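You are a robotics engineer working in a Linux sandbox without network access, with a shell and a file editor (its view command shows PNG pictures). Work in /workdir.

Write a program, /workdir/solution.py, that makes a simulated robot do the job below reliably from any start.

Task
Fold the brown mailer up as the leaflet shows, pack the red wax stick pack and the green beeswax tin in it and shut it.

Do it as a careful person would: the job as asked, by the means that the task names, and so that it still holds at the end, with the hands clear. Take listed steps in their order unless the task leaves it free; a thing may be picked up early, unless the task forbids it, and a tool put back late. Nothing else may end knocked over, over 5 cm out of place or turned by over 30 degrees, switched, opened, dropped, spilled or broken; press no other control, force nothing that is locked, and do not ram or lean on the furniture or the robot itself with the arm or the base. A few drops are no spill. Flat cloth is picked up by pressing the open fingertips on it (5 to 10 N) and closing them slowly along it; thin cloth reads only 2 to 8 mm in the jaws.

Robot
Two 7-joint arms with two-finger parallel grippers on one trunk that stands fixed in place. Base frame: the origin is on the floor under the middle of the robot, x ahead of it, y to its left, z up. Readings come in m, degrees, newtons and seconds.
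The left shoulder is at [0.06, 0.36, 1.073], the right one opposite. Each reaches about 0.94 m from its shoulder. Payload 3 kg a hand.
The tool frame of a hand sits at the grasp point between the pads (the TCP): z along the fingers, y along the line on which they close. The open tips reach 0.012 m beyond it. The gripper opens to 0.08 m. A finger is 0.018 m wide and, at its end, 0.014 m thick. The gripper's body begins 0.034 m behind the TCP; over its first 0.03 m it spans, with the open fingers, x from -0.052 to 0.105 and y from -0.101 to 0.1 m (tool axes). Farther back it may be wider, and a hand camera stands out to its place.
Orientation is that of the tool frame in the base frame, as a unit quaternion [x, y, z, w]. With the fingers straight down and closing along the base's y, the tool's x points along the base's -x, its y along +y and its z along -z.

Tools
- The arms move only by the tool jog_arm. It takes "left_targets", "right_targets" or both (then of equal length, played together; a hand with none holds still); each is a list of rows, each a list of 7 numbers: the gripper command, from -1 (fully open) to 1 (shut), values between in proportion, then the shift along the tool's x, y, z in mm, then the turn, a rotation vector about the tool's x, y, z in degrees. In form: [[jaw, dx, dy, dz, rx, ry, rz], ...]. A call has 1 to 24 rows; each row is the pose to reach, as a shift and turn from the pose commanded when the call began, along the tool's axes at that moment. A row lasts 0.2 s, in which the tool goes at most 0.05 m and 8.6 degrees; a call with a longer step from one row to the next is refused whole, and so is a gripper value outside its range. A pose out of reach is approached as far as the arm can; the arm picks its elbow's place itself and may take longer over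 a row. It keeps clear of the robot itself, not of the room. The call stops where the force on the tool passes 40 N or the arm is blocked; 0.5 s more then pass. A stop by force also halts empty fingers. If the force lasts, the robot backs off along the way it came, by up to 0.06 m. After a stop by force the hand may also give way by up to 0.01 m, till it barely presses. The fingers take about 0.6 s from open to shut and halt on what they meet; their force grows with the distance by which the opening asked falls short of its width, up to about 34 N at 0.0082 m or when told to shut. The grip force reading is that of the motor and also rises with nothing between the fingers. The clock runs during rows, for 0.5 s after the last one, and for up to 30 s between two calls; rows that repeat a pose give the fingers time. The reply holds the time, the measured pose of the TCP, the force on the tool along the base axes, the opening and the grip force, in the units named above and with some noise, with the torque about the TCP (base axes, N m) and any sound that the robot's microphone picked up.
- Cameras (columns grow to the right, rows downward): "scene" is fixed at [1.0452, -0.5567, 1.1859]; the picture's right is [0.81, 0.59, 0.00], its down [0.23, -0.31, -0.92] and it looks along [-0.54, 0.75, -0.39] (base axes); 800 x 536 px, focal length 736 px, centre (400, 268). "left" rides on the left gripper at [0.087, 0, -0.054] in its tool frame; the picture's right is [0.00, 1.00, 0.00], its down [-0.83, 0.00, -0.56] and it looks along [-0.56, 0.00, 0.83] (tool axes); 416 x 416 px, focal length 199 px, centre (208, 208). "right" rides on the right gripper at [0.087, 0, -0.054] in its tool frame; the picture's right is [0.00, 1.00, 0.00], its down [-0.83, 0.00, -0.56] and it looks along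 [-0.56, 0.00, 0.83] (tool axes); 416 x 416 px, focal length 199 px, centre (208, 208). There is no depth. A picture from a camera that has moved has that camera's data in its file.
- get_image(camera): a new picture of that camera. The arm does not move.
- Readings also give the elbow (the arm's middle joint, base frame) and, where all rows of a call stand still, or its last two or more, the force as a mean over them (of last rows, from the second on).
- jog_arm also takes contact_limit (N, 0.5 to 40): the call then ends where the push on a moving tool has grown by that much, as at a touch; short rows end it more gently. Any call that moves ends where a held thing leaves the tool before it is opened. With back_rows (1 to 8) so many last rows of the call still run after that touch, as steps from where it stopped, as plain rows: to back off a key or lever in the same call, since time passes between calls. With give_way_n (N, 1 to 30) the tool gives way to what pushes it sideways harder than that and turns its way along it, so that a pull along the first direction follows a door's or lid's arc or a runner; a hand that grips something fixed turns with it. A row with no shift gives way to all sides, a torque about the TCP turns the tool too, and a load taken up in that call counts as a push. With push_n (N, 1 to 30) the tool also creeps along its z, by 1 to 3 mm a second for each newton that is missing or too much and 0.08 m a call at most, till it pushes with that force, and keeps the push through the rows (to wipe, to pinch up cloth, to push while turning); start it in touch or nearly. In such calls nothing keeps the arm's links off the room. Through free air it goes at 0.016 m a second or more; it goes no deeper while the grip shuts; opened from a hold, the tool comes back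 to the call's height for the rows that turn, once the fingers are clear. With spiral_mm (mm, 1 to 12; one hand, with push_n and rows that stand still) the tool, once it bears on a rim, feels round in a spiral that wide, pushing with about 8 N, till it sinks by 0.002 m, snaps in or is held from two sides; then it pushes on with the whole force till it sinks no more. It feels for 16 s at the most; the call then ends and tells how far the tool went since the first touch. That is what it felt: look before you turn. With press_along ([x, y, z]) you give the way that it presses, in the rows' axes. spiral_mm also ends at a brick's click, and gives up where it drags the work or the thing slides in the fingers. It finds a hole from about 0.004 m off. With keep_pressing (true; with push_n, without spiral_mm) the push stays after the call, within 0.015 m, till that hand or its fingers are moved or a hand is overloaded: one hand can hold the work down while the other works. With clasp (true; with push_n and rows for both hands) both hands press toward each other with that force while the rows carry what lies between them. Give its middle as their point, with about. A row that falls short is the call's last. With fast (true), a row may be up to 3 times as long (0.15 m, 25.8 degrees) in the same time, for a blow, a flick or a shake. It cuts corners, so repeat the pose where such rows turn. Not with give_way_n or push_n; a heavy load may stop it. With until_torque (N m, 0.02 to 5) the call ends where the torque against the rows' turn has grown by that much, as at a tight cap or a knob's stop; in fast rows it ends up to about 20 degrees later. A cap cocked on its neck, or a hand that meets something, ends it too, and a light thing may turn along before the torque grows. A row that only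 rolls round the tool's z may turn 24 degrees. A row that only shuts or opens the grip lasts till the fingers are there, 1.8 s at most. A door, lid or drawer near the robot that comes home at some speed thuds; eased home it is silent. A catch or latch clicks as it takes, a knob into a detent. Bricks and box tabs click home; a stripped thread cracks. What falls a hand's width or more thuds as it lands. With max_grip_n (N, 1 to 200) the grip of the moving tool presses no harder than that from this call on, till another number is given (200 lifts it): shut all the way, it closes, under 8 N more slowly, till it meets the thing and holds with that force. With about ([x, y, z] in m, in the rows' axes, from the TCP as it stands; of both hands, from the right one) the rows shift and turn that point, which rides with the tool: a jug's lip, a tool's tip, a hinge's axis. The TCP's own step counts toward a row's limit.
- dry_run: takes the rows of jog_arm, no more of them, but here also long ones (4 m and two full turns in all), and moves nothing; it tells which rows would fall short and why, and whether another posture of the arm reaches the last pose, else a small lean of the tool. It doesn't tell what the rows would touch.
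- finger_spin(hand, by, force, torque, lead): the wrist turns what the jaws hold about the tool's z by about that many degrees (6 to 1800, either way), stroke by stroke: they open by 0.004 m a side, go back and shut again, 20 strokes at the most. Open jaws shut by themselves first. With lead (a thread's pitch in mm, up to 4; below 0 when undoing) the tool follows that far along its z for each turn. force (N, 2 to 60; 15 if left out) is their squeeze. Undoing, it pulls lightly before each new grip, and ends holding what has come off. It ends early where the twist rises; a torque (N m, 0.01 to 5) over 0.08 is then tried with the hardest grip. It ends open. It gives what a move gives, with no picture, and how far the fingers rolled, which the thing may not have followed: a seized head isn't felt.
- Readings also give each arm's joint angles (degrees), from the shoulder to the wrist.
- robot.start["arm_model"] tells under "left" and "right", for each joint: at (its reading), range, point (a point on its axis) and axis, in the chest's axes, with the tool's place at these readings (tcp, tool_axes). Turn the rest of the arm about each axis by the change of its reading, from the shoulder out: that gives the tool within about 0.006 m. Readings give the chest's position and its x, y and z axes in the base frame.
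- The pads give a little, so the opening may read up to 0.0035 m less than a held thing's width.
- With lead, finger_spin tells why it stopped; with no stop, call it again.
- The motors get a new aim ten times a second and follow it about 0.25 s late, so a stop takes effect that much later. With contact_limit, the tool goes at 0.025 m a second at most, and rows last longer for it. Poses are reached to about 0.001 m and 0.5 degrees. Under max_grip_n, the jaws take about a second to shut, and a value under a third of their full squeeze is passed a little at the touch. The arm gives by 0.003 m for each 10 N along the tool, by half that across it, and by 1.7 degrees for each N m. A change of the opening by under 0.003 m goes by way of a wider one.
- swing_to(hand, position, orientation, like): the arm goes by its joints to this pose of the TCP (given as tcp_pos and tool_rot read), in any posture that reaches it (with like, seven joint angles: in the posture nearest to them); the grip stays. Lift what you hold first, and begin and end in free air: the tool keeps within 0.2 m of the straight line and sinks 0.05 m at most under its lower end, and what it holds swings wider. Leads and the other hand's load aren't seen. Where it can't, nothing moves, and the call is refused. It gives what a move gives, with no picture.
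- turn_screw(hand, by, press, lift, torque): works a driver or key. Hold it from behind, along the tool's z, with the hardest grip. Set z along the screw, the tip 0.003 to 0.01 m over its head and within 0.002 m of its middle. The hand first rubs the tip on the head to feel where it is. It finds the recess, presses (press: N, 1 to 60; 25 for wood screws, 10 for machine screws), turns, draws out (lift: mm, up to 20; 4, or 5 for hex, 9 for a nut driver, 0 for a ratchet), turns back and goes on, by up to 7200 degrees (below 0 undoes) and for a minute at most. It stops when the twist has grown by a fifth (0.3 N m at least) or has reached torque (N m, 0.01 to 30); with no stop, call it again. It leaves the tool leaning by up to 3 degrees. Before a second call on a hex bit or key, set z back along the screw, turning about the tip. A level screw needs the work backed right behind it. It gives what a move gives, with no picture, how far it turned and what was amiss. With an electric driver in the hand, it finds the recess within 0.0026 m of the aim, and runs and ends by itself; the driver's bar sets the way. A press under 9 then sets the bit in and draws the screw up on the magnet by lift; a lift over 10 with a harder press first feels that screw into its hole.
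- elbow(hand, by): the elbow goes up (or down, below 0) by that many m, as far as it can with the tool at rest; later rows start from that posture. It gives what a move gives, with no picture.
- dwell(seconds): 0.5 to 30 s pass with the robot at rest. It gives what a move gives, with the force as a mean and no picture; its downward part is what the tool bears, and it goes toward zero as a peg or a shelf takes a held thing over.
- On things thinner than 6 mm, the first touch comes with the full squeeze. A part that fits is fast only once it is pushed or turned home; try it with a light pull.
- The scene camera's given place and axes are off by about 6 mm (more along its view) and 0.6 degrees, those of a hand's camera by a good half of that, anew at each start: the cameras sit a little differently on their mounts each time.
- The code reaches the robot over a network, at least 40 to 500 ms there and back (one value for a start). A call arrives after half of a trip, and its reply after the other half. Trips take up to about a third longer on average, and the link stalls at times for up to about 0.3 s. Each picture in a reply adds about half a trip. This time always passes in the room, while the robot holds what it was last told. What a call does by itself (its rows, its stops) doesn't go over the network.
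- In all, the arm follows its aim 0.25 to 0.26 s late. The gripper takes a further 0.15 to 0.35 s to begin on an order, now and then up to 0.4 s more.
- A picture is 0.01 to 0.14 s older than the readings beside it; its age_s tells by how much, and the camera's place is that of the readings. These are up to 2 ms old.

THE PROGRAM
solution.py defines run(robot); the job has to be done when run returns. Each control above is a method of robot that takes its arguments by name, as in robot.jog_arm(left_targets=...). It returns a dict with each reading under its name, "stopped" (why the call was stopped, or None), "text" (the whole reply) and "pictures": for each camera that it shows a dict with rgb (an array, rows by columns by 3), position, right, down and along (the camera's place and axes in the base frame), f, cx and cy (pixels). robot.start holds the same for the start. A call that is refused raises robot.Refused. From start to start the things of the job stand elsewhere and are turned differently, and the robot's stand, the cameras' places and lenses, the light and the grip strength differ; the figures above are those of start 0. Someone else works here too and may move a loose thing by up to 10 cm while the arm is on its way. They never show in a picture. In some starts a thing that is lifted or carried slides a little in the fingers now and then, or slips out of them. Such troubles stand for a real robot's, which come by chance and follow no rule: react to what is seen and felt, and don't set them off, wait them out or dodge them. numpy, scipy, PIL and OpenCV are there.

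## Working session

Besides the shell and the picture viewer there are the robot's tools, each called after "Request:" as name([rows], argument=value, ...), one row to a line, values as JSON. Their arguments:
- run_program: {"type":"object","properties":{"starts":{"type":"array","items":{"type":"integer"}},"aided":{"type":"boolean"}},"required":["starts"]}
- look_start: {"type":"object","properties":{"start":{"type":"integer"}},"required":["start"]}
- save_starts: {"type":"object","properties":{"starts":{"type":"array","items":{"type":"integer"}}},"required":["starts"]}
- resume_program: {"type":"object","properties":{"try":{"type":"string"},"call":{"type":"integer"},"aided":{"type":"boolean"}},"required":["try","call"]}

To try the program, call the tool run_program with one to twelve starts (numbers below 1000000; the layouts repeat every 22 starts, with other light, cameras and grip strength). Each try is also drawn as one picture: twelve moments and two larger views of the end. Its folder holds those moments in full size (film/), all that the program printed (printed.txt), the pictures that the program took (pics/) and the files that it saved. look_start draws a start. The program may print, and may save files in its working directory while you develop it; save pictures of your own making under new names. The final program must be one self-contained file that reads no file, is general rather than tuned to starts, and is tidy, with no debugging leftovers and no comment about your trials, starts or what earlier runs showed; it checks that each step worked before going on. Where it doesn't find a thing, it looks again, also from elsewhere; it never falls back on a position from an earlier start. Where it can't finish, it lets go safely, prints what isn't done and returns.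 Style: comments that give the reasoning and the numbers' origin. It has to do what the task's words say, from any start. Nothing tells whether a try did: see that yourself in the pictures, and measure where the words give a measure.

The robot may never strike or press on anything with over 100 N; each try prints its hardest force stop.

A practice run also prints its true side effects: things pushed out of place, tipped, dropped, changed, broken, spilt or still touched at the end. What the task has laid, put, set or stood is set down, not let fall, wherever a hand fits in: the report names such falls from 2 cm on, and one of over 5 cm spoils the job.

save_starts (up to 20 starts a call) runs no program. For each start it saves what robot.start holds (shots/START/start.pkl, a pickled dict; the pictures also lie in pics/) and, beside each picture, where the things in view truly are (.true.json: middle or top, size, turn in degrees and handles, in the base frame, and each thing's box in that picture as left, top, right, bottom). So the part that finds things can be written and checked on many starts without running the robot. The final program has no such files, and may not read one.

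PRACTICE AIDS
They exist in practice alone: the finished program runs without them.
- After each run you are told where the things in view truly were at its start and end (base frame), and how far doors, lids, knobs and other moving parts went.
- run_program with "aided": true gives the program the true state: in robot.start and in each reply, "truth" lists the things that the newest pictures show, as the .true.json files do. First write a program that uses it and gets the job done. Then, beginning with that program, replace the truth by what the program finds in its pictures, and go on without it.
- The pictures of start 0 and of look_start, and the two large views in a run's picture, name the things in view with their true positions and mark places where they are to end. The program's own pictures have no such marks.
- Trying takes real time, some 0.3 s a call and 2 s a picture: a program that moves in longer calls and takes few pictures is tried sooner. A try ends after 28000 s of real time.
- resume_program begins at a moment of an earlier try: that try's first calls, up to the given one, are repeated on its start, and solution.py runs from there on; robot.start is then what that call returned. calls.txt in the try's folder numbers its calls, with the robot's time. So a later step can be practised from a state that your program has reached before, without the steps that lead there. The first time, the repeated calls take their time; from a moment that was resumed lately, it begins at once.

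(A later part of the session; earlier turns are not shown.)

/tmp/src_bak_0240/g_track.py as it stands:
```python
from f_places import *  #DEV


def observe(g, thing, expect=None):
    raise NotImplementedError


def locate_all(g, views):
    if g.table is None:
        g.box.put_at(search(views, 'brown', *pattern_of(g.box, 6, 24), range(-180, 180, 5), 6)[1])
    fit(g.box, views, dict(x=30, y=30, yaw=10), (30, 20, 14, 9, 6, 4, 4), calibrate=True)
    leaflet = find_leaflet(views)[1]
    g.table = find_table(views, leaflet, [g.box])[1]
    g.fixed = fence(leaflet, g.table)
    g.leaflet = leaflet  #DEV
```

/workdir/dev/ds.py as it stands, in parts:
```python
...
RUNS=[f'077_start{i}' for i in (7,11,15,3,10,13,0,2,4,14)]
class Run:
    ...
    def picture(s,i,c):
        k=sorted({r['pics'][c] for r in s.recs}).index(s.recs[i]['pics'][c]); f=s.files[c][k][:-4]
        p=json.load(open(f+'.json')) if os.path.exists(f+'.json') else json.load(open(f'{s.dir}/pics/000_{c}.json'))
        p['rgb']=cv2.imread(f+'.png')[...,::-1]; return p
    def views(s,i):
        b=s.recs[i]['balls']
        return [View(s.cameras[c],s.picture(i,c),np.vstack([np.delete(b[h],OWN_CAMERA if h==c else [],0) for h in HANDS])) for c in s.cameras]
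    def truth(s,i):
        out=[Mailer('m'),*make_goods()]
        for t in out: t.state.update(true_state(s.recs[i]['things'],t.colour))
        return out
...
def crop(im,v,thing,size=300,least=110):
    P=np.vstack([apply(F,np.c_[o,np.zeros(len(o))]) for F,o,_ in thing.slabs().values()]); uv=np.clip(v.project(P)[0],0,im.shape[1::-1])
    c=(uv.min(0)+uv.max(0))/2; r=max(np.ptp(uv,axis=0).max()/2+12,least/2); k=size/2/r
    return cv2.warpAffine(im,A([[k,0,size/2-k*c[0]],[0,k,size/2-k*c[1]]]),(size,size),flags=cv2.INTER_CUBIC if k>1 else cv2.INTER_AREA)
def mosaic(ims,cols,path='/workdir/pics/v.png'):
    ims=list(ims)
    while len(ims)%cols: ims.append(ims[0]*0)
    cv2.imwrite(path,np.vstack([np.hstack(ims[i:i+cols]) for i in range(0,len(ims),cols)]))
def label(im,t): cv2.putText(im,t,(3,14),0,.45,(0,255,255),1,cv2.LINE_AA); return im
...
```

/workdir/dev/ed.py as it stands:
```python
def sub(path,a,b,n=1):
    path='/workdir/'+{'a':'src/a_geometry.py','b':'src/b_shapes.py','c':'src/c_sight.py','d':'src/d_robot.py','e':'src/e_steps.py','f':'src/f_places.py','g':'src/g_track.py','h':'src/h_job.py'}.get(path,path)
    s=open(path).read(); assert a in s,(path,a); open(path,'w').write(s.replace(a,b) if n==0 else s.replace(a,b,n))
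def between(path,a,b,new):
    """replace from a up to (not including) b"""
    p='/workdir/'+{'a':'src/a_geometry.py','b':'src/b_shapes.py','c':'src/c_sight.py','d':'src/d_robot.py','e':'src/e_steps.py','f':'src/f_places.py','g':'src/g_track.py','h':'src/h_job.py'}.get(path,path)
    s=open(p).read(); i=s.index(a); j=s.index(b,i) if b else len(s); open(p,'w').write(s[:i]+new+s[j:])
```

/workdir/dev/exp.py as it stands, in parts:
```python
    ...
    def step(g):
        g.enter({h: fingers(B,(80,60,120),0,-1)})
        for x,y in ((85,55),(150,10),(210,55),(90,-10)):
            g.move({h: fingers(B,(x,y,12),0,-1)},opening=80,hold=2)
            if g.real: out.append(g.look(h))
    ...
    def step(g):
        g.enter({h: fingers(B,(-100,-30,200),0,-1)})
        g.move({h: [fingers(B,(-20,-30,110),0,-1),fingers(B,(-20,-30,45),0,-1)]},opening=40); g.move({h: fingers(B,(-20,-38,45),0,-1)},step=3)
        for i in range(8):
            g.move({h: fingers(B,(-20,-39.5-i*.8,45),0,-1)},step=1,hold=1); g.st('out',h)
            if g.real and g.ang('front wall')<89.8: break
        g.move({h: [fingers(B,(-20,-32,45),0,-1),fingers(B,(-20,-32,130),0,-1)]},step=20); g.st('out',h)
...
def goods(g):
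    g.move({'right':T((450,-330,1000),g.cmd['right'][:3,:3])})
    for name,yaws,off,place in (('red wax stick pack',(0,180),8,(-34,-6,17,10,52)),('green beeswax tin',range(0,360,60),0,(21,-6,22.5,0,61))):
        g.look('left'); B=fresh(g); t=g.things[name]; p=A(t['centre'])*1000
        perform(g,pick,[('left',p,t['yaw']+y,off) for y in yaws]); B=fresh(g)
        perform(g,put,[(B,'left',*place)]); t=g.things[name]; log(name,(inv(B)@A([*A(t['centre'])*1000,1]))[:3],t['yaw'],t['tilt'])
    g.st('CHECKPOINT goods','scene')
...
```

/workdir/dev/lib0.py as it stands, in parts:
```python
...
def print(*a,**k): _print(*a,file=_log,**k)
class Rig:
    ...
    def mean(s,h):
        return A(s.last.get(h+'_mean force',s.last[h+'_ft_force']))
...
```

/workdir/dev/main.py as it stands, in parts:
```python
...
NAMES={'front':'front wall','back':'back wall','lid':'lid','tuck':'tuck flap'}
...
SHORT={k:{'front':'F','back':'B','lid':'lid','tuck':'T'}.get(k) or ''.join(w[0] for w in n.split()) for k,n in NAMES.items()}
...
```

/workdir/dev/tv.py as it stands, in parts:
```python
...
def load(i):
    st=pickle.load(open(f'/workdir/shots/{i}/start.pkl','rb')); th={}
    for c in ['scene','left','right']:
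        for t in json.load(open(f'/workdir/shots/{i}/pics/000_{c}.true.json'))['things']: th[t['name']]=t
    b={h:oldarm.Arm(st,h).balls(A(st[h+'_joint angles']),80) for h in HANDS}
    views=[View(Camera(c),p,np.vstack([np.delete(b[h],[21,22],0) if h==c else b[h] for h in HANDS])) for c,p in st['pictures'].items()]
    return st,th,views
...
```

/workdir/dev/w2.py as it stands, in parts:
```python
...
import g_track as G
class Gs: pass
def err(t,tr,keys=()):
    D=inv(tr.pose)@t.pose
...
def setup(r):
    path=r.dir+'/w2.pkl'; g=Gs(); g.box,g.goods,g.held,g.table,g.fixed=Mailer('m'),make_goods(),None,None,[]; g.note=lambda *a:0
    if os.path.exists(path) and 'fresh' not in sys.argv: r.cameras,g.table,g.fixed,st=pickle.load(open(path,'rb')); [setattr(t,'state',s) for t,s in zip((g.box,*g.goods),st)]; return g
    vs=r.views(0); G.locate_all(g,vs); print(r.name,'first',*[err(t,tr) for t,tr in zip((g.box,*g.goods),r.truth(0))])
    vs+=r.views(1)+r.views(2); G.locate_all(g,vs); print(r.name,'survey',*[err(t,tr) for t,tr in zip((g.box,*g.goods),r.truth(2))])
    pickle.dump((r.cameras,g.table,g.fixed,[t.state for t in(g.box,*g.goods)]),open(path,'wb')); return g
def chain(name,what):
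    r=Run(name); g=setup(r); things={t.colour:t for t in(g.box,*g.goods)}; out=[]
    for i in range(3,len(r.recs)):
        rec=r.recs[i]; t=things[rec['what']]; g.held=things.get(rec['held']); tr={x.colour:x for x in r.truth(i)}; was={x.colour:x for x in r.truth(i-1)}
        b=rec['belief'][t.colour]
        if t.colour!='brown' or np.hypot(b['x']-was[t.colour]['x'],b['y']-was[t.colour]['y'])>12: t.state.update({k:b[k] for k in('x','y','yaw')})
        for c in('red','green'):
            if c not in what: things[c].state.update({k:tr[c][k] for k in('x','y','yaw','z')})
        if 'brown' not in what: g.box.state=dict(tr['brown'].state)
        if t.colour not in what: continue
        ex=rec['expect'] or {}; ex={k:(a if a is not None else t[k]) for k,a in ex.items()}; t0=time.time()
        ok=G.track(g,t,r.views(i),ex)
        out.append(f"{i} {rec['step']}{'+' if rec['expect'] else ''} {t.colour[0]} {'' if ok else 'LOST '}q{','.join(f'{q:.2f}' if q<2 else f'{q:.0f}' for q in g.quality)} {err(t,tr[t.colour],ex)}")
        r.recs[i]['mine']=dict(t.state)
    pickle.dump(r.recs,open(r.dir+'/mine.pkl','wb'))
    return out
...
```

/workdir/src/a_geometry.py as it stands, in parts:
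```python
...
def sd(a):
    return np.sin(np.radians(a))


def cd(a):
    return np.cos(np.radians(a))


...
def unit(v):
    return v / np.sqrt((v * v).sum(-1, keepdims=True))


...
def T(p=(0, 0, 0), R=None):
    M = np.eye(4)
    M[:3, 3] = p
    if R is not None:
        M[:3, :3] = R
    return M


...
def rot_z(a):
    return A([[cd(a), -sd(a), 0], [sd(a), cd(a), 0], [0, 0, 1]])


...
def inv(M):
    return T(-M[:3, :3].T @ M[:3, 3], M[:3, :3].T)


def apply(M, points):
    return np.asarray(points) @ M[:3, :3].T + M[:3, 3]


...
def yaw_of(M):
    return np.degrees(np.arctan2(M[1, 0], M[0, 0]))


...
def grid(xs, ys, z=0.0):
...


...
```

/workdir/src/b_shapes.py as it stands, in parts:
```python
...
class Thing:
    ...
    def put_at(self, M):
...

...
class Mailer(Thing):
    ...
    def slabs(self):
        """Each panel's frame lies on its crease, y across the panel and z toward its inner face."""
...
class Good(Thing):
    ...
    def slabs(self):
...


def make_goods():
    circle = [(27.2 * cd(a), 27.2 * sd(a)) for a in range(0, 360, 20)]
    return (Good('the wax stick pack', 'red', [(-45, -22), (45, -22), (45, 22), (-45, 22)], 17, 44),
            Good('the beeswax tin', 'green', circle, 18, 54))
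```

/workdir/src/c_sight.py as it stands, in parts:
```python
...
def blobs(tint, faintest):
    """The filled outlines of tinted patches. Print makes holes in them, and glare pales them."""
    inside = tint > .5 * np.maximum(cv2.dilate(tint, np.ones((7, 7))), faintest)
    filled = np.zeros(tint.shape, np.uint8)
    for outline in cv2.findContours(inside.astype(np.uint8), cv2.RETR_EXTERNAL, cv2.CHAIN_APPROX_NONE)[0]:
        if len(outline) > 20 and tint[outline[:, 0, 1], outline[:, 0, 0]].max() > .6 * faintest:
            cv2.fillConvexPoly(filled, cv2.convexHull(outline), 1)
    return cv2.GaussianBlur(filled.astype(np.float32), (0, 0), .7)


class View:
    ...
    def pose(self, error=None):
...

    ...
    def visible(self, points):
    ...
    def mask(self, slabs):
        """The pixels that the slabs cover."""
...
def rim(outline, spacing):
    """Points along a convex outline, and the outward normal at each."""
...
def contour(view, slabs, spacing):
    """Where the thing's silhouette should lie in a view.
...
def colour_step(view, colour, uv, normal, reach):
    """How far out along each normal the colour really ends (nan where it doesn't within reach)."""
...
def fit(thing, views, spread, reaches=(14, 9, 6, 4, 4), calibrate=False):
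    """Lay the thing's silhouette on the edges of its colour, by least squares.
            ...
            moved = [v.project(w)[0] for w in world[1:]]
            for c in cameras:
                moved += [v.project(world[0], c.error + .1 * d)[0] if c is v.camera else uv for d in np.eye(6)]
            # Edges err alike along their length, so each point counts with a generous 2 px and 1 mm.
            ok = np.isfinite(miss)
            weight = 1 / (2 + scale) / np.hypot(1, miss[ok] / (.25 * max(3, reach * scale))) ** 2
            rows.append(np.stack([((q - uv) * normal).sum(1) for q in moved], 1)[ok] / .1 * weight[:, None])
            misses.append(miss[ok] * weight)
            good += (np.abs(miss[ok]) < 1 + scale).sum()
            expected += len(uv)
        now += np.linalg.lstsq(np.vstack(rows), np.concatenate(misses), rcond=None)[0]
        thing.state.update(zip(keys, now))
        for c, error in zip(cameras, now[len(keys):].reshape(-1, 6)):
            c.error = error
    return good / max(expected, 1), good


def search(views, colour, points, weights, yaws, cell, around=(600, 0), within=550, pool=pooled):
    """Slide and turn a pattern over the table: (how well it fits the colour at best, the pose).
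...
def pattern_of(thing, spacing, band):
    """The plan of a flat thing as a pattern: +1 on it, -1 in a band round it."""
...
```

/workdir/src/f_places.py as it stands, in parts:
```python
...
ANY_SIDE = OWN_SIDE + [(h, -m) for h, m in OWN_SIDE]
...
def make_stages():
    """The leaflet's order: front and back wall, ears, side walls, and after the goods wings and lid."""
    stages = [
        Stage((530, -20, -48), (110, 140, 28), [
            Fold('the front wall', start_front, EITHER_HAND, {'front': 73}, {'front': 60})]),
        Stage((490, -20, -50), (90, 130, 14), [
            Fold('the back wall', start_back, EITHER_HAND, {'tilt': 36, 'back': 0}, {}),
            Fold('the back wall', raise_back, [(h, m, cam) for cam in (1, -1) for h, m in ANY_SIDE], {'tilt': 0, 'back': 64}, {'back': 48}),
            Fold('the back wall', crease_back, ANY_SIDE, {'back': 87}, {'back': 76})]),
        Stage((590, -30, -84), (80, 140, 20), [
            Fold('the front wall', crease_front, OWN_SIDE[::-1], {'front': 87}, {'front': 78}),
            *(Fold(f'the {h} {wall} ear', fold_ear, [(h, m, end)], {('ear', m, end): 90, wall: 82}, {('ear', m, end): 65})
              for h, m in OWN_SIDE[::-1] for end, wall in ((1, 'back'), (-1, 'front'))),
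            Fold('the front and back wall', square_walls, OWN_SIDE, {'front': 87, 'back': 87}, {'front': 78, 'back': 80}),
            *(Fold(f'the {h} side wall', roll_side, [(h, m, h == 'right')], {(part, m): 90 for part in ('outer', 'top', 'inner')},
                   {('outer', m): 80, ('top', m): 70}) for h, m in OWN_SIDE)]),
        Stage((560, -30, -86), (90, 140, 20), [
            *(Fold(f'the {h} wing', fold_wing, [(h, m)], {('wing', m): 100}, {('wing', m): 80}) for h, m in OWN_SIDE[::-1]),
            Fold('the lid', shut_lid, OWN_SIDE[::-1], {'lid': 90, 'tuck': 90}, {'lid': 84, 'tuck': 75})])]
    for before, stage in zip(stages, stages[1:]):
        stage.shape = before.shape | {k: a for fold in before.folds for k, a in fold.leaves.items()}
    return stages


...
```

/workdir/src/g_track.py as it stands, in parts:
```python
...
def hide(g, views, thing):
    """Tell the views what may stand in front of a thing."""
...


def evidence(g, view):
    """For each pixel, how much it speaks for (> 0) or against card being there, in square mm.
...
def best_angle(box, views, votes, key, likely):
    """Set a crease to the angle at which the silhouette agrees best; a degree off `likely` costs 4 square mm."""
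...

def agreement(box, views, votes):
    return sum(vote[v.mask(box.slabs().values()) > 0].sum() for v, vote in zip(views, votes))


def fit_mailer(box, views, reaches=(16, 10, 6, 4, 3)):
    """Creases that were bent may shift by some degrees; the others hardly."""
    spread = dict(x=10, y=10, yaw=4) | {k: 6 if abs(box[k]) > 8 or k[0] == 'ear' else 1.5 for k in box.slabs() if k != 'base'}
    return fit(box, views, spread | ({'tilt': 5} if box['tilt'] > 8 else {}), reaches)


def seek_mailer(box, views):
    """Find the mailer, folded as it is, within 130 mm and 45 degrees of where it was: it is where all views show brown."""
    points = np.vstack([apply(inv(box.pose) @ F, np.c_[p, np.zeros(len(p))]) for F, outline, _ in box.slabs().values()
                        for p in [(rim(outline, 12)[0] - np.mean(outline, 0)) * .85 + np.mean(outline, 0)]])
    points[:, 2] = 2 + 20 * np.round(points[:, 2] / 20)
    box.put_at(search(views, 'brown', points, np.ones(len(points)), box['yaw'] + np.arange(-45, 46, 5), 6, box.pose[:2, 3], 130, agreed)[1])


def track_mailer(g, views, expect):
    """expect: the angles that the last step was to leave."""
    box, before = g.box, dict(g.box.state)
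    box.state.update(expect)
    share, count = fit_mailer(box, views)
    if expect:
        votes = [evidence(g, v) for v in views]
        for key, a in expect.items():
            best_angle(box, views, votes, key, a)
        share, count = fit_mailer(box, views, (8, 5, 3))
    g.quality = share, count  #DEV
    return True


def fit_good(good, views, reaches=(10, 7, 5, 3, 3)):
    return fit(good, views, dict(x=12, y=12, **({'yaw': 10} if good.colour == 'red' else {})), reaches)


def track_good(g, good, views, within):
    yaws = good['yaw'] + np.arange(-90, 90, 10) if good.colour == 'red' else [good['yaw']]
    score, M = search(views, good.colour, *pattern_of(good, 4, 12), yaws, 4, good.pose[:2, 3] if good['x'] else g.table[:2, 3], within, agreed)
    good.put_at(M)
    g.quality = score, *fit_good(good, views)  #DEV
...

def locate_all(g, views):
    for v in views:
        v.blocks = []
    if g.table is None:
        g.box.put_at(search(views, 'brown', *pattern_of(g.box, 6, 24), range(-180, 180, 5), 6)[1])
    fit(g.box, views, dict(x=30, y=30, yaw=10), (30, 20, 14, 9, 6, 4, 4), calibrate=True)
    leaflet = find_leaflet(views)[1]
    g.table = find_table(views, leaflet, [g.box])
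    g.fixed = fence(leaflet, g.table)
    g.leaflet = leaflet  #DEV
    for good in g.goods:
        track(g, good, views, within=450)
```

```bash
cd /workdir/dev; cat > w4.py <<'E'
from w2 import *
ims=[]
for n in RUNS[:6]:
    r=Run(n); g=setup(r); o=[]
    for i,rec in enumerate(r.recs):
        if rec['step']=='set_aside' and rec.get('what') in('green',) and len(o)<2:
            t=r.truth(i)[2]; vs=r.views(i); G.hide(g,vs,g.goods[1]); G.fit_good(t,vs); s=''
            for v in vs:
                _,loc,uv,nn=contour(v,list(t.slabs().values()),4); sc=v.f/np.linalg.norm(t.pose[:3,3]-v.pose()[:3,3])
                if len(uv)>5: m=colour_step(v,'green',uv,nn,5); s+=f' {v.camera.name[0]} sc{sc:.1f} n{len(uv)} nan{np.isnan(m).sum()} {np.nanmean(m)/sc:.1f}±{np.nanstd(m)/sc:.1f}'
            o.append(s)
    print(*o,sep=' | ')
E
python3 w4.py
```

```text
 s sc0.5 n36 nan0 -2.1±1.9 l sc1.0 n36 nan7 -1.1±1.6 r sc0.3 n36 nan0 -5.2±3.7 |  s sc0.5 n36 nan0 -2.2±1.4 l sc1.0 n36 nan0 -1.5±1.8
 s sc0.9 n36 nan0 -1.4±1.3 l sc0.4 n36 nan0 -3.4±2.4 r sc1.0 n36 nan0 -1.6±1.7 |  s sc0.6 n36 nan0 -2.3±2.0 l sc0.2 n36 nan0 -6.6±1.3 r sc1.0 n36 nan8 -1.0±1.4
 s sc0.5 n36 nan0 -2.0±1.8 l sc1.0 n36 nan2 -1.5±1.9 r sc0.3 n6 nan0 -0.7±0.5 |  s sc0.5 n36 nan0 -2.2±1.7 l sc0.8 n36 nan0 -2.0±2.1 r sc0.4 n24 nan0 -4.5±2.7
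 s sc0.9 n36 nan0 -1.8±1.6 l sc1.0 n36 nan0 -1.4±1.8 r sc0.3 n36 nan0 -4.1±3.2 |  s sc0.9 n36 nan0 -1.8±1.5 l sc0.8 n36 nan0 -1.7±1.5 r sc0.3 n36 nan0 -1.9±5.5
 s sc0.7 n36 nan0 -1.7±1.1 l sc1.0 n36 nan0 -1.6±1.6 r sc0.3 n14 nan14 nan±nan |  s sc0.6 n36 nan0 -1.9±1.1 l sc1.0 n36 nan0 -1.8±1.2
 s sc0.9 n36 nan0 -1.9±1.1 l sc0.4 n36 nan0 -2.4±0.9 r sc1.0 n36 nan6 -1.1±1.6 |  s sc0.6 n11 nan11 nan±nan l sc0.2 n36 nan0 -3.8±2.6 r sc1.0 n36 nan8 -1.0±1.5/workdir/dev/w4.py:10: RuntimeWarning: Mean of empty slice
  if len(uv)>5: m=colour_step(v,'green',uv,nn,5); s+=f' {v.camera.name[0]} sc{sc:.1f} n{len(uv)} nan{np.isnan(m).sum()} {np.nanmean(m)/sc:.1f}±{np.nanstd(m)/sc:.1f}'
numpy/lib/_nanfunctions_impl.py:2015: RuntimeWarning: Degrees of freedom <= 0 for slice.
  var = nanvar(a, axis=axis, dtype=dtype, out=out, ddof=ddof,
```

```bash
cd /workdir/dev; python3 - <<'E'
from ed import *
sub('c',"inside = tint > .5 *","inside = tint > .4 *")
sub('c',"(np.abs(miss[ok]) < 1 + scale)","(np.abs(miss[ok]) < 1.2 + 1.3 * scale)")
sub('b',"(27.2 * cd(a), 27.2 * sd(a))","(26.5 * cd(a), 26.5 * sd(a))")
E
python3 - <<'E'
from ds import *
for n in RUNS:
    r=Run(n); o=[]
    for i,rec in enumerate(r.recs):
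        if rec.get('expect') and rec['step'] in('start_front','raise_back','crease_back','crease_front'):
            t=r.truth(i)[0]; o.append(rec['step']+' '+' '.join(f"{SHORT[k]}{t[k]:.0f}" for k in NAMES if abs(t[k])>2))
    print(*o,sep=' | ')
E
```

```text
start_front F69 | raise_back F69 B69 | crease_back F69 B88 lbe-14 rbe-14 | crease_front F90 B87 lfe-18 lbe-14 rfe-18 rbe-14
start_front F69 | raise_back F69 B69 | crease_back F69 B92 lbe-23 rbe-23 | crease_front F88 B87 lfe-12 lbe-23 rfe-12 rbe-23
start_front F70 | raise_back F70 B69 | crease_back F70 B89 lbe-16 rbe-16 | crease_front F88 B85 lfe-13 lbe-16 rfe-13 rbe-16
start_front F69 | raise_back F69 B68 | crease_back F69 B89 lbe-18 rbe-18 | crease_front F90 B86 lfe-18 lbe-18 rfe-18 rbe-18
start_front F70 | raise_back F70 B69 | crease_back F70 B91 lbe-22 rbe-22
start_front F71 | raise_back F71 B69 | crease_back F71 B89 lbe-16 rbe-16 | crease_front F88 B84 lfe-12 lbe-16 rfe-12 rbe-16
start_front F69 | raise_back F69 B68 | crease_back F69 B89 lbe-15 rbe-15 | crease_front F88 B87 lfe-12 lbe-15 rfe-12 rbe-15
start_front F70 | raise_back F70 B68 | crease_back F70 B89 lbe-18 rbe-18 | crease_front F88 B88 lfe-13 lbe-18 rfe-13 rbe-18
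start_front F69 | raise_back F69 B69 | crease_back F69 B91 lbe-20 rbe-20 | crease_front F89 B88 lfe-15 lbe-20 rfe-15 rbe-20
start_front F69 | raise_back F69 B68 | crease_back F69 B89 lbe-17 rbe-17 | crease_front F88 B85 lfe-11 lbe-17 rfe-11 rbe-17
```

```bash
cd /workdir/dev; python3 - <<'E'
from ed import *
sub('f',"{'front': 73}","{'front': 70}")
sub('f',"{'tilt': 36, 'back': 0}","{'tilt': 37, 'back': 0}")
sub('f',"{'tilt': 0, 'back': 64}","{'tilt': 0, 'back': 68}")
sub('f',"crease_back, ANY_SIDE, {'back': 87}","crease_back, ANY_SIDE, {'back': 88, ('ear', -1, 1): -17, ('ear', 1, 1): -17}")
sub('f',"OWN_SIDE[::-1], {'front': 87}","OWN_SIDE[::-1], {'front': 88, ('ear', -1, -1): -14, ('ear', 1, -1): -14}")
between('g',"def agreement(","def locate_all(",'''def agreement(box, views, votes):
    """What speaks for the mailer's silhouette, and what against it."""
    covered = np.concatenate([vote[v.mask(box.slabs().values()) > 0] for v, vote in zip(views, votes)])
    return np.maximum(covered, 0).sum(), np.maximum(-covered, 0).sum()


def fit_mailer(box, views, reaches=(16, 10, 6, 4, 3)):
    """Creases that were bent may shift by some degrees; the others hardly."""
    spread = dict(x=10, y=10, yaw=4) | {k: 6 if abs(box[k]) > 8 else 1.5 for k in box.slabs() if k != 'base'}
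    return fit(box, views, spread | ({'tilt': 5} if box['tilt'] > 8 else {}), reaches)


def seek_mailer(box, views):
    """Find the mailer, folded as it is, within 130 mm and 45 degrees of where it was."""
    points = np.vstack([apply(inv(box.pose) @ F, np.c_[p, np.zeros(len(p))]) for F, outline, _ in box.slabs().values()
                        for p in [(rim(outline, 12)[0] - np.mean(outline, 0)) * .85 + np.mean(outline, 0)]])
    points[:, 2] = 2 + 20 * np.round(points[:, 2] / 20)
    box.put_at(search(views, 'brown', points, np.ones(len(points)), box['yaw'] + np.arange(-45, 46, 5), 6, box.pose[:2, 3], 130, agreed)[1])


def track_mailer(g, views, expect):
    """expect: the angles that the last step was to leave. They are weighed against those before it."""
    box, votes, found = g.box, [evidence(g, v) for v in views], []
    shapes = [box.state | expect, box.state] if expect else [box.state]
    for moved in (False, True):
        for shape in shapes:
            box.state = dict(shape)
            if moved:
                seek_mailer(box, views)
            share, count = fit_mailer(box, views)
            # In doubt the step has worked: 150 square mm is a sixteenth of an ear.
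            found.append((np.subtract(*agreement(box, views, votes)) + 150 * (shape is shapes[0]), share, count, box.state, shape))
        _, share, count, state, shape = max(found, key=lambda f: f[0])
        box.state = dict(state)
        if expect:
            for key in expect:
                best_angle(box, views, votes, key, shape.get(key, 0))
            share, count = fit_mailer(box, views, (8, 5, 3))
        pro, contra = agreement(box, views, votes)
        g.quality = share, count, contra / (pro + 1), moved  #DEV
        if share > .7 and count > 80:
            return True
    return share > .5 and count > 50


def track_good(g, good, views, within):
    spread = dict(x=12, y=12, **({'yaw': 10} if good.colour == 'red' else {}))
    yaws = good['yaw'] + np.arange(-90, 90, 10) if good.colour == 'red' else [good['yaw']]
    before, found = good.state, []
    for moved in (False, True):
        good.state = dict(before)
        if moved:
            good.put_at(search(views, good.colour, *pattern_of(good, 4, 12), yaws, 4, good.pose[:2, 3], within, agreed)[1])
        found.append((*fit(good, views, spread, (12, 8, 5, 3, 3)), good.state))
        if found[0][0] > .8 and found[0][1] > 30:
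            break
    share, count, good.state = max(found, key=lambda f: f[0] * f[1])
    g.quality = share, count, moved  #DEV
    return share > .5 and count > 18


def track(g, thing, views, expect={}, within=140):
    """Bring a thing's state up to date; if the views don't show it well, leave that as it was and give False."""
    before = dict(thing.state)
    hide(g, views, thing)
    if track_mailer(g, views, expect) if thing is g.box else track_good(g, thing, views, within):
        return True
    thing.state = before
    return False


''')
sub('g',"""        track(g, good, views, within=450)
""","""        if not track(g, good, views):
            good.put_at(g.table)
            track(g, good, views, within=450)
""")
sub('dev/w2.py',"""ex=rec['expect'] or {}; ex={k:(a if a is not None else t[k]) for k,a in ex.items()}; t0=time.time()""","""ex=rec['expect'] or {}; t0=time.time()
        if ex: ex=[f for f in FOLDS if f.step.__name__==rec['step'] and set(ex)<=set(f.leaves)] ; ex=ex[0].leaves if ex else {}
        if rec['step']=='lay_in' and t.colour!='brown' and np.hypot(tr[t.colour]['x']-g.box['x'],tr[t.colour]['y']-g.box['y'])<70: t.put_at(g.box.pose@T((-34 if t.colour=='red' else 21,0,0),rot_z(90))); t.state['z']=3
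        if 'shift' in what: a=rng.uniform(0,360); d=rng.uniform(15,100); t.state.update(x=t['x']+d*cd(a),y=t['y']+d*sd(a),yaw=t['yaw']+rng.uniform(-25,25))""")
sub('dev/w2.py',"class Gs: pass","class Gs: pass\nFOLDS=[f for s in make_stages() for f in s.folds]; rng=np.random.default_rng(1)")
sub('dev/w2.py',"""        r.recs[i]['mine']=dict(t.state)""","""        r.recs[i]['mine']=dict(t.state); D=inv(tr[t.colour].pose)@t.pose; r.recs[i]['err']=(*D[:2,3],yaw_of(D),ok,*g.quality)
        if 'shift' in what and (not ok or np.hypot(*D[:2,3])>8): t.state=dict(tr[t.colour].state)""")
E
cat > w5.py <<'E'
from ds import *
rows={}
for n in sys.argv[1:] or RUNS:
    recs=pickle.load(open(f'/workdir/runs/{n}/mine.pkl','rb')); E=[]
    for i,r in enumerate(recs):
        if 'err' in r and r['what']=='brown' and not r.get('expect'): E.append(r['err'][:3]); rows.setdefault(r['step'],[]).append(r['err'][:3])
    print(n,'mean',np.mean(E,0),'max',np.abs(E).max(0))
for k,e in rows.items(): print(k,len(e),'mean',np.mean(e,0),'sd',np.std(e,0),'max',np.abs(e).max(0))
E
for s in "7 11 15 3 10" "13 0 2 4 14"; do python3 w2.py v,brown,red,green $s fresh >/tmp/o$(echo $s|cut -c1).txt & done; wait; python3 w5.py; cat /tmp/o7.txt /tmp/o1.txt | grep -E "LOST|survey|,1.00 \(" | cut -c1-150
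```

```text
077_start7 mean [-1.5  0.  -0.1] max [3.2 0.8 0.6]
077_start11 mean [ 0.4  1.  -0. ] max [2.1 2.  0.6]
077_start15 mean [-1.2  0.5 -0. ] max [4.5 1.6 0.7]
077_start3 mean [-0.4  2.3  0. ] max [1.9 5.4 0.6]
077_start10 mean [ 0.1  0.7 -0.2] max [0.5 1.7 0.6]
077_start13 mean [ 0.6 -0.2  0. ] max [2.7 1.  0.5]
077_start0 mean [-16.   26.6  -3.3] max [150.4 248.6  31.9]
077_start2 mean [ 3.  24.9  3.3] max [ 66.9 165.4  25.5]
077_start4 mean [-0.3 62.2 -8.4] max [273.9 495.   68.8]
077_start14 mean [-5.8 31.2 -1.3] max [ 54.2 171.1  14.2]
start_front 10 mean [ 0.   0.4 -0.1] sd [0.5 0.7 0.3] max [1.1 2.1 0.5]
drag_by_front 36 mean [0.1 0.5 0. ] sd [0.6 0.9 0.2] max [1.9 3.1 0.5]
start_back 10 mean [-0.1  0.5 -0. ] sd [0.5 0.8 0.2] max [1.3 1.8 0.4]
raise_back 10 mean [ 0.1  1.1 -0.1] sd [0.8 0.5 0.2] max [1.9 1.8 0.6]
crease_back 10 mean [ 0.3  0.  -0. ] sd [0.8 0.7 0.2] max [2.  1.4 0.4]
crease_front 9 mean [-0.6  0.7 -0.1] sd [1.1 1.3 0.2] max [2.  4.1 0.3]
fold_ear 36 mean [-0.4  0.3  0.1] sd [0.8 0.7 0.4] max [2.  2.3 0.7]
square_walls 9 mean [-0.2  0.9 -0.2] sd [0.9 0.8 0.2] max [1.7 2.3 0.4]
roll_side 30 mean [-12.2  91.7  -6.4] sd [ 73.8 130.4  19.9] max [273.9 495.   68.8]
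drag_by_side 6 mean [-3.1  0.8  0.2] sd [1.  0.5 0.2] max [4.5 1.4 0.4]
lay_in 7 mean [-1.1  1.2 -0. ] sd [1.7 0.8 0.2] max [3.1 2.1 0.4]
fold_wing 6 mean [-0.5  0.9  0. ] sd [0.5 0.8 0.3] max [1.2 1.8 0.5]
shut_lid 6 mean [-0.8  0.5  0. ] sd [1.8 0.7 0.3] max [3.  1.9 0.4]
slide_blank 6 mean [0.4 0.3 0.1] sd [0.4 0.7 0.3] max [0.7 0.9 0.4]
pick_up 2 mean [1.6 2.7 0.5] sd [1.1 2.7 0.1] max [2.7 5.4 0.6]
set_aside 1 mean [ 0.1  0.3 -0.5] sd [0. 0. 0.] max [0.1 0.3 0.5]
077_start7 survey (-1.1,-0.2,0.1) (-1.7,0.8,-1) (0.3,4.4,0)
077_start11 survey (0.6,0.7,-0.4) (0.1,-0.7,-0) (-1.6,0.0,-0)
8 slide_blank b q0.97,396,0.01,1.00 (0.4,0.9,0.2)
43 lay_in g q0.83,30,1.00 (-0.8,1.9,0)
44 pick_up g q0.73,36,1.00 (-0.1,1.6,0)
077_start15 survey (0.4,0.0,-0.1) (-0.1,1.2,-1) (-1.7,0.6,-0)
6 set_aside r q0.75,149,1.00 (0.5,0.4,0)
8 set_aside g q0.86,83,1.00 (0.2,0.2,0)
25 fold_ear b q0.70,335,0.07,1.00 (-1.4,0.4,-0.7) B106/76
26 fold_ear+ b q0.64,255,0.14,1.00 (-1.6,0.1,-0.6) F81/80 B106/76 rfe90/90
27 fold_ear b q0.63,340,0.13,1.00 (-1.1,-0.1,-0.5) B105/76
31 square_walls b q0.68,346,0.15,1.00 (0.0,1.6,-0.2) B105/78 lbe106/89
42 drag_by_side r q0.65,86,1.00 (1.1,1.7,0)
43 pick_up r q0.70,92,1.00 (0.8,0.6,0)
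077_start3 survey (-0.0,1.9,-0.5) (1.5,-0.6,0) (0.3,-1.5,-0)
8 set_aside g q0.85,92,1.00 (0.1,-1.6,0)
39 lay_in g q0.65,47,1.00 (-0.2,-1.5,0)
40 pick_up g q0.79,85,1.00 (-0.6,-1.8,0)
41 pick_up g q0.78,84,1.00 (-0.8,-2.0,0)
42 pick_up g q0.79,85,1.00 (-0.9,-2.1,0)
43 pick_up g q0.80,86,1.00 (-0.9,-2.2,0)
077_start10 survey (-0.0,0.3,-0.4) (0.8,0.5,-1) (0.4,-0.1,0)
14 set_aside r q1.00,112,1.00 (1.3,0.9,-0)
077_start13 survey (1.2,-0.7,0.1) (-1.8,-0.3,-0) (-2.2,-1.3,-0)
11 start_back b q0.66,193,0.11,1.00 (-0.2,-0.9,-0.1)
19 crease_front b q0.69,250,0.21,1.00 (1.3,-0.9,0.2)
077_start0 survey (0.2,0.2,-0.1) (0.7,1.1,-1) (3.6,0.1,-0)
7 set_aside g q0.76,82,1.00 (0.3,0.4,0)
35 roll_side b LOST q0.07,17,0.35,1.00 (-143.6,226.8,-28.9) B88/14 rwt90/38 tilt0/74
36 roll_side+ b LOST q0.05,14,0.36,1.00 (-143.6,226.8,-28.9) B88/14 row90/83 rwt90/38 riw90/92 tilt0/74
37 roll_side+ b LOST q0.13,56,1.20,1.00 (-150.4,248.6,-31.9) B88/-0 row90/52 rwt90/36 riw90/74 tilt0/88
38 roll_side+ b LOST q0.13,54,1.21,1.00 (-150.4,248.6,-31.9) B88/-0 row90/52 rwt90/36 riw90/74 tilt0/88
39 roll_side+ b LOST q0.12,52,1.20,1.00 (-150.4,248.6,-31.9) B88/-0 row90/52 rwt90/36 riw90/74 tilt0/88
40 roll_side b LOST q0.08,37,1.24,1.00 (-150.4,248.6,-31.9) B88/-0 row90/52 rwt90/36 riw90/74 tilt0/88
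077_start2 survey (-0.3,0.4,-0.0) (1.7,1.7,-1) (-0.2,1.2,-0)
31 roll_side+ b q0.55,163,0.03,1.00 (-0.1,8.8,-3.5) B90/82 low83/88 lwt90/54 liw90/102 tilt0/7
32 roll_side b LOST q0.07,20,0.85,1.00 (-7.3,138.5,25.5) F89/84 B90/0 low83/52 lwt90/39 liw90/78 row-0/-14 tilt0/84
33 roll_side+ b LOST q0.09,27,0.80,1.00 (-7.3,138.5,25.5) F89/84 B90/0 low83/52 lwt90/39 liw90/78 row-0/-14 tilt0/84
34 set_aside g q0.68,49,1.00 (-1.5,1.5,-0)
35 set_aside g LOST q0.50,36,1.00 (-0.2,0.1,-0)
36 set_aside+ b LOST q0.07,43,0.89,1.00 (-7.3,138.5,25.5) F89/84 B90/0 low83/52 lwt90/39 liw90/78 row-0/-14 tilt0/84
37 set_aside g LOST q0.50,36,1.00 (0.0,0.0,-0)
38 set_aside g LOST q0.50,36,1.00 (-0.5,1.4,-0)
39 roll_side b LOST q0.07,26,0.56,1.00 (-7.3,138.5,25.5) F89/84 B90/0 low83/52 lwt90/39 liw90/78 row-0/-14 tilt0/84
40 roll_side+ b LOST q0.08,31,1.10,1.00 (66.9,165.4,6.5) F89/84 B90/2 low83/52 lwt90/39 liw90/78 row-0/-18 tilt0/77
41 roll_side+ b LOST q0.11,52,1.39,1.00 (66.9,165.4,6.5) F89/84 B90/1 low83/52 lwt90/39 liw90/78 row-0/-18 tilt0/77
42 roll_side b LOST q0.08,36,1.61,1.00 (66.9,165.4,6.5) F89/84 B90/1 low83/52 lwt90/39 liw90/78 row-0/-18 tilt0/77
077_start4 survey (0.4,1.0,0.2) (0.1,-0.1,0) (0.3,-0.5,-0)
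35 roll_side b LOST q0.18,50,0.38,1.00 (-136.1,236.5,-30.8) B91/15 rwt90/40 tilt0/74
36 roll_side+ b LOST q0.15,43,0.37,1.00 (-136.1,236.5,-30.8) B91/15 row90/85 rwt90/40 riw90/95 tilt0/74
37 roll_side b LOST q0.00,0.00,88738,1.00 (-143.9,495.0,-61.8) B91/17 rwt90/40 tilt0/72
38 roll_side+ b LOST q0.00,0.00,87765,1.00 (-143.9,495.0,-61.8) B91/17 row90/84 rwt90/40 riw90/95 tilt0/72
39 roll_side+ b LOST q0.03,12,6,1.00 (273.9,437.1,-68.8) B91/17 row90/84 rwt90/40 riw90/95 tilt0/72
40 roll_side+ b LOST q0.03,11,6,1.00 (273.9,437.1,-68.8) B91/17 row90/84 rwt90/40 riw90/95 tilt0/72
41 roll_side b LOST q0.02,9,6,1.00 (273.9,437.1,-68.8) B91/17 rwt90/40 tilt0/72
077_start14 survey (0.8,-0.8,0.1) (0.1,1.1,0) (0.4,-0.3,0)
35 roll_side b LOST q0.26,74,0.39,1.00 (-54.2,171.1,-14.2) B85/-0 lwt98/80 rfe99/86 row90/52 rwt90/34 riw90/77 tilt0/87
36 roll_side+ b LOST q0.24,68,0.40,1.00 (-54.2,171.1,-14.2) B85/-0 lwt98/80 rfe99/86 row90/52 rwt90/34 riw90/77 tilt0/87
37 set_aside g LOST q0.33,36,1.00 (0.0,0.0,-0)
38 set_aside g LOST q0.33,36,1.00 (-0.5,0.2,-0)
39 roll_side b LOST q0.38,143,0.13,1.00 (-54.2,171.1,-14.2) B85/-0 lwt98/80 rfe99/86 row90/52 rwt90/34 riw90/77 tilt0/87
40 roll_side+ b q0.51,211,0.29,1.00 (1.4,104.6,0.7) B85/-0 lwt99/80 rfe100/86 row41/52 rwt2/34 riw81/77 tilt0/87
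41 roll_side b q0.54,206,0.18,1.00 (-0.6,104.5,0.7) B85/-0 lwt98/80 rfe100/86 row37/52 rwt2/34 tilt0/87
42 roll_side+ b LOST q0.50,216,0.30,1.00 (-0.6,104.5,0.7) B85/-0 lwt98/80 rfe100/86 row37/52 rwt2/34 riw81/77 tilt0/87
43 roll_side b q0.54,206,0.18,1.00 (-0.9,104.6,0.7) B86/-0 lwt98/80 rfe100/86 row37/52 rwt2/34 tilt0/87
44 roll_side+ b LOST q0.50,215,0.29,1.00 (-0.9,104.6,0.7) B86/-0 lwt98/80 rfe100/86 row37/52 rwt2/34 riw81/77 tilt0/87
45 roll_side b q0.51,220,0.30,1.00 (-0.8,104.7,0.6) B87/-0 lwt98/80 rfe100/86 row37/52 rwt2/34 tilt0/87
```

```bash
cd /workdir/dev; cat > w6.py <<'E'
from w2 import *
ims=[]; size=int(sys.argv[1])
for n,i in [a.split(':') for a in sys.argv[2:]]:
    r=Run('077_start'+n if len(n)<3 else n); g=setup(r); i=int(i); t=Mailer(''); t.state=pickle.load(open(r.dir+'/mine.pkl','rb'))[i]['mine']
    for v in r.views(i):
        im=np.ascontiguousarray(r.picture(i,v.camera.name)['rgb'][...,::-1]); m=np.repeat(np.clip(v.maps['brown']*150,0,255).astype(np.uint8)[...,None],3,2).copy()
        _,_,uv,nn=contour(v,list(t.slabs().values()),8); e=colour_step(v,'brown',uv,nn,4) if len(uv) else []
        for p,x in zip(uv,e): cv2.circle(m,tuple(np.round(p*8).astype(int)),12,(0,255,0) if abs(x)<1.5 else (255,200,0) if abs(x)<9 else (0,0,255),-1,shift=3)
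        ims+=[label(crop(im,v,t,size),f'{n}:{i}'),crop(m,v,t,size)]
mosaic(ims,6)
E
grep -A12 "077_start15 survey" /tmp/o7.txt >/dev/null; awk '/077_start15 survey/{f=1} f&&/^(2[2-9]|3[0-9]|4[01]) /{print} /077_start3 first/{f=0}' /tmp/o7.txt | cut -c1-110; python3 w6.py 290 15:24 13:19 15:40 3:37
```

```text
22 crease_front+ b q0.89,406,0.09,0.00 (-1.2,0.4,0.1) F89/88 lfe-13/-13 rfe-13/-13
23 fold_ear b q0.88,399,0.06,0.00 (-1.6,-0.2,0.1)
24 fold_ear+ b q0.77,279,0.11,0.00 (-1.2,0.4,-0.5) B105/76 rbe90/88
25 fold_ear b q0.70,335,0.07,1.00 (-1.4,0.4,-0.7) B106/76
26 fold_ear+ b q0.64,255,0.14,1.00 (-1.6,0.1,-0.6) F81/80 B106/76 rfe90/90
27 fold_ear b q0.63,340,0.13,1.00 (-1.1,-0.1,-0.5) B105/76
28 fold_ear+ b q0.73,292,0.15,0.00 (-0.8,0.8,0.2) B106/78 lbe106/89
29 fold_ear b q0.72,360,0.09,0.00 (-0.6,1.3,0.0) B106/78 lbe106/89
30 fold_ear+ b q0.75,325,0.15,0.00 (0.0,1.2,-0.1) F82/80 B104/78 lfe90/91 lbe106/89
31 square_walls b q0.68,346,0.15,1.00 (0.0,1.6,-0.2) B105/78 lbe106/89
32 square_walls+ b q0.92,350,0.10,0.00 (-0.4,0.0,-0.0) F86/86 B89/90 lbe105/89
33 roll_side b q0.93,360,0.11,0.00 (-0.5,-0.1,0.0) lbe105/89
34 roll_side+ b q0.94,336,0.30,0.00 (-3.0,1.1,-0.1) lbe105/89 low95/90 lwt99/87 liw91/92
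35 roll_side+ b q0.93,425,0.06,0.00 (-2.3,1.4,0.3) lbe105/89 row-1/0 rwt0/0 riw0/0
36 drag_by_side b q0.97,504,0.03,0.00 (-4.5,1.4,0.3) lbe104/89
37 drag_by_side b q0.96,504,0.04,0.00 (-4.0,1.2,0.2) lbe104/89
38 roll_side b q0.95,331,0.10,0.00 (-1.1,0.9,0.0) lbe104/89
39 roll_side+ b q0.96,321,0.17,0.00 (1.2,0.3,0.3) lbe104/91 row98/90 rwt90/90 riw90/89
40 drag_by_side b q0.93,391,0.05,0.00 (-1.6,0.6,0.4) lbe104/89
41 drag_by_side b q0.98,409,0.04,0.00 (-2.5,1.3,0.3) lbe104/89 lwt98/85
```

View /workdir/pics/v.png

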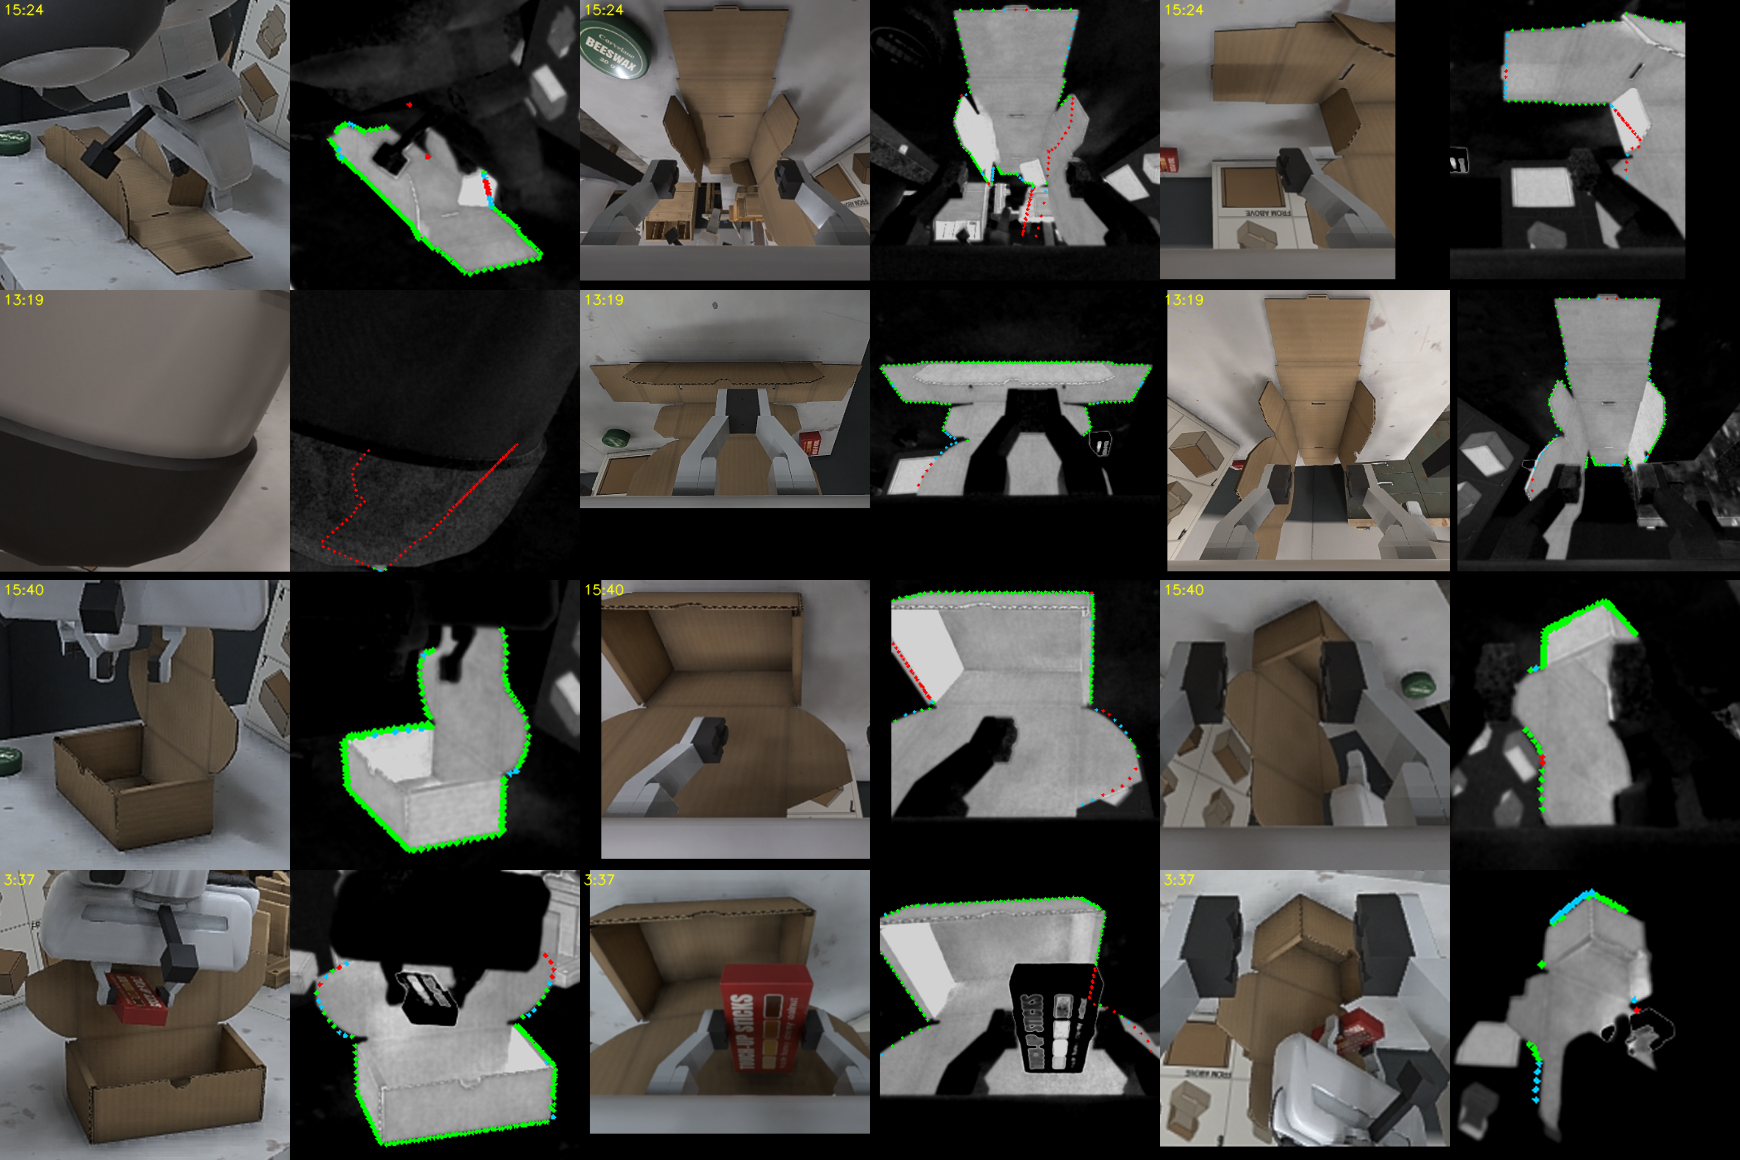

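```bash
cd /workdir/dev; cat > w7.py <<'E'
from w2 import *
ims=[]
for n,i,c in [a.split(':') for a in sys.argv[1:]]:
    r=Run('077_start'+n); g=setup(r); i=int(i); v=r.views(i)[int(c)]; im=np.ascontiguousarray(r.picture(i,v.camera.name)['rgb'][...,::-1])
    eye=v.pose(); rays=unit((grid(np.arange(0,v.size[1],2),np.arange(0,v.size[0],2),v.f).swapaxes(0,1)-(*v.centre,0))@eye[:3,:3].T)
    free=v.visible(eye[:3,3]+rays*900)[1].astype(np.uint8)
    cv2.drawContours(im,[c*2 for c in cv2.findContours(free,cv2.RETR_LIST,cv2.CHAIN_APPROX_NONE)[0]],-1,(0,0,255),2)
    im=cv2.resize(im,None,fx=280/v.size[0],fy=280/v.size[0],interpolation=cv2.INTER_AREA); ims.append(np.pad(im,((0,0),(0,420-im.shape[1]),(0,0))))
mosaic(ims,4)
E
python3 w7.py 15:24:0 13:19:0 15:34:0 13:11:0 7:14:0 3:37:0 7:32:0 11:20:0 15:24:1 15:34:2 7:14:2 7:32:2
```

```text
(no output)
```

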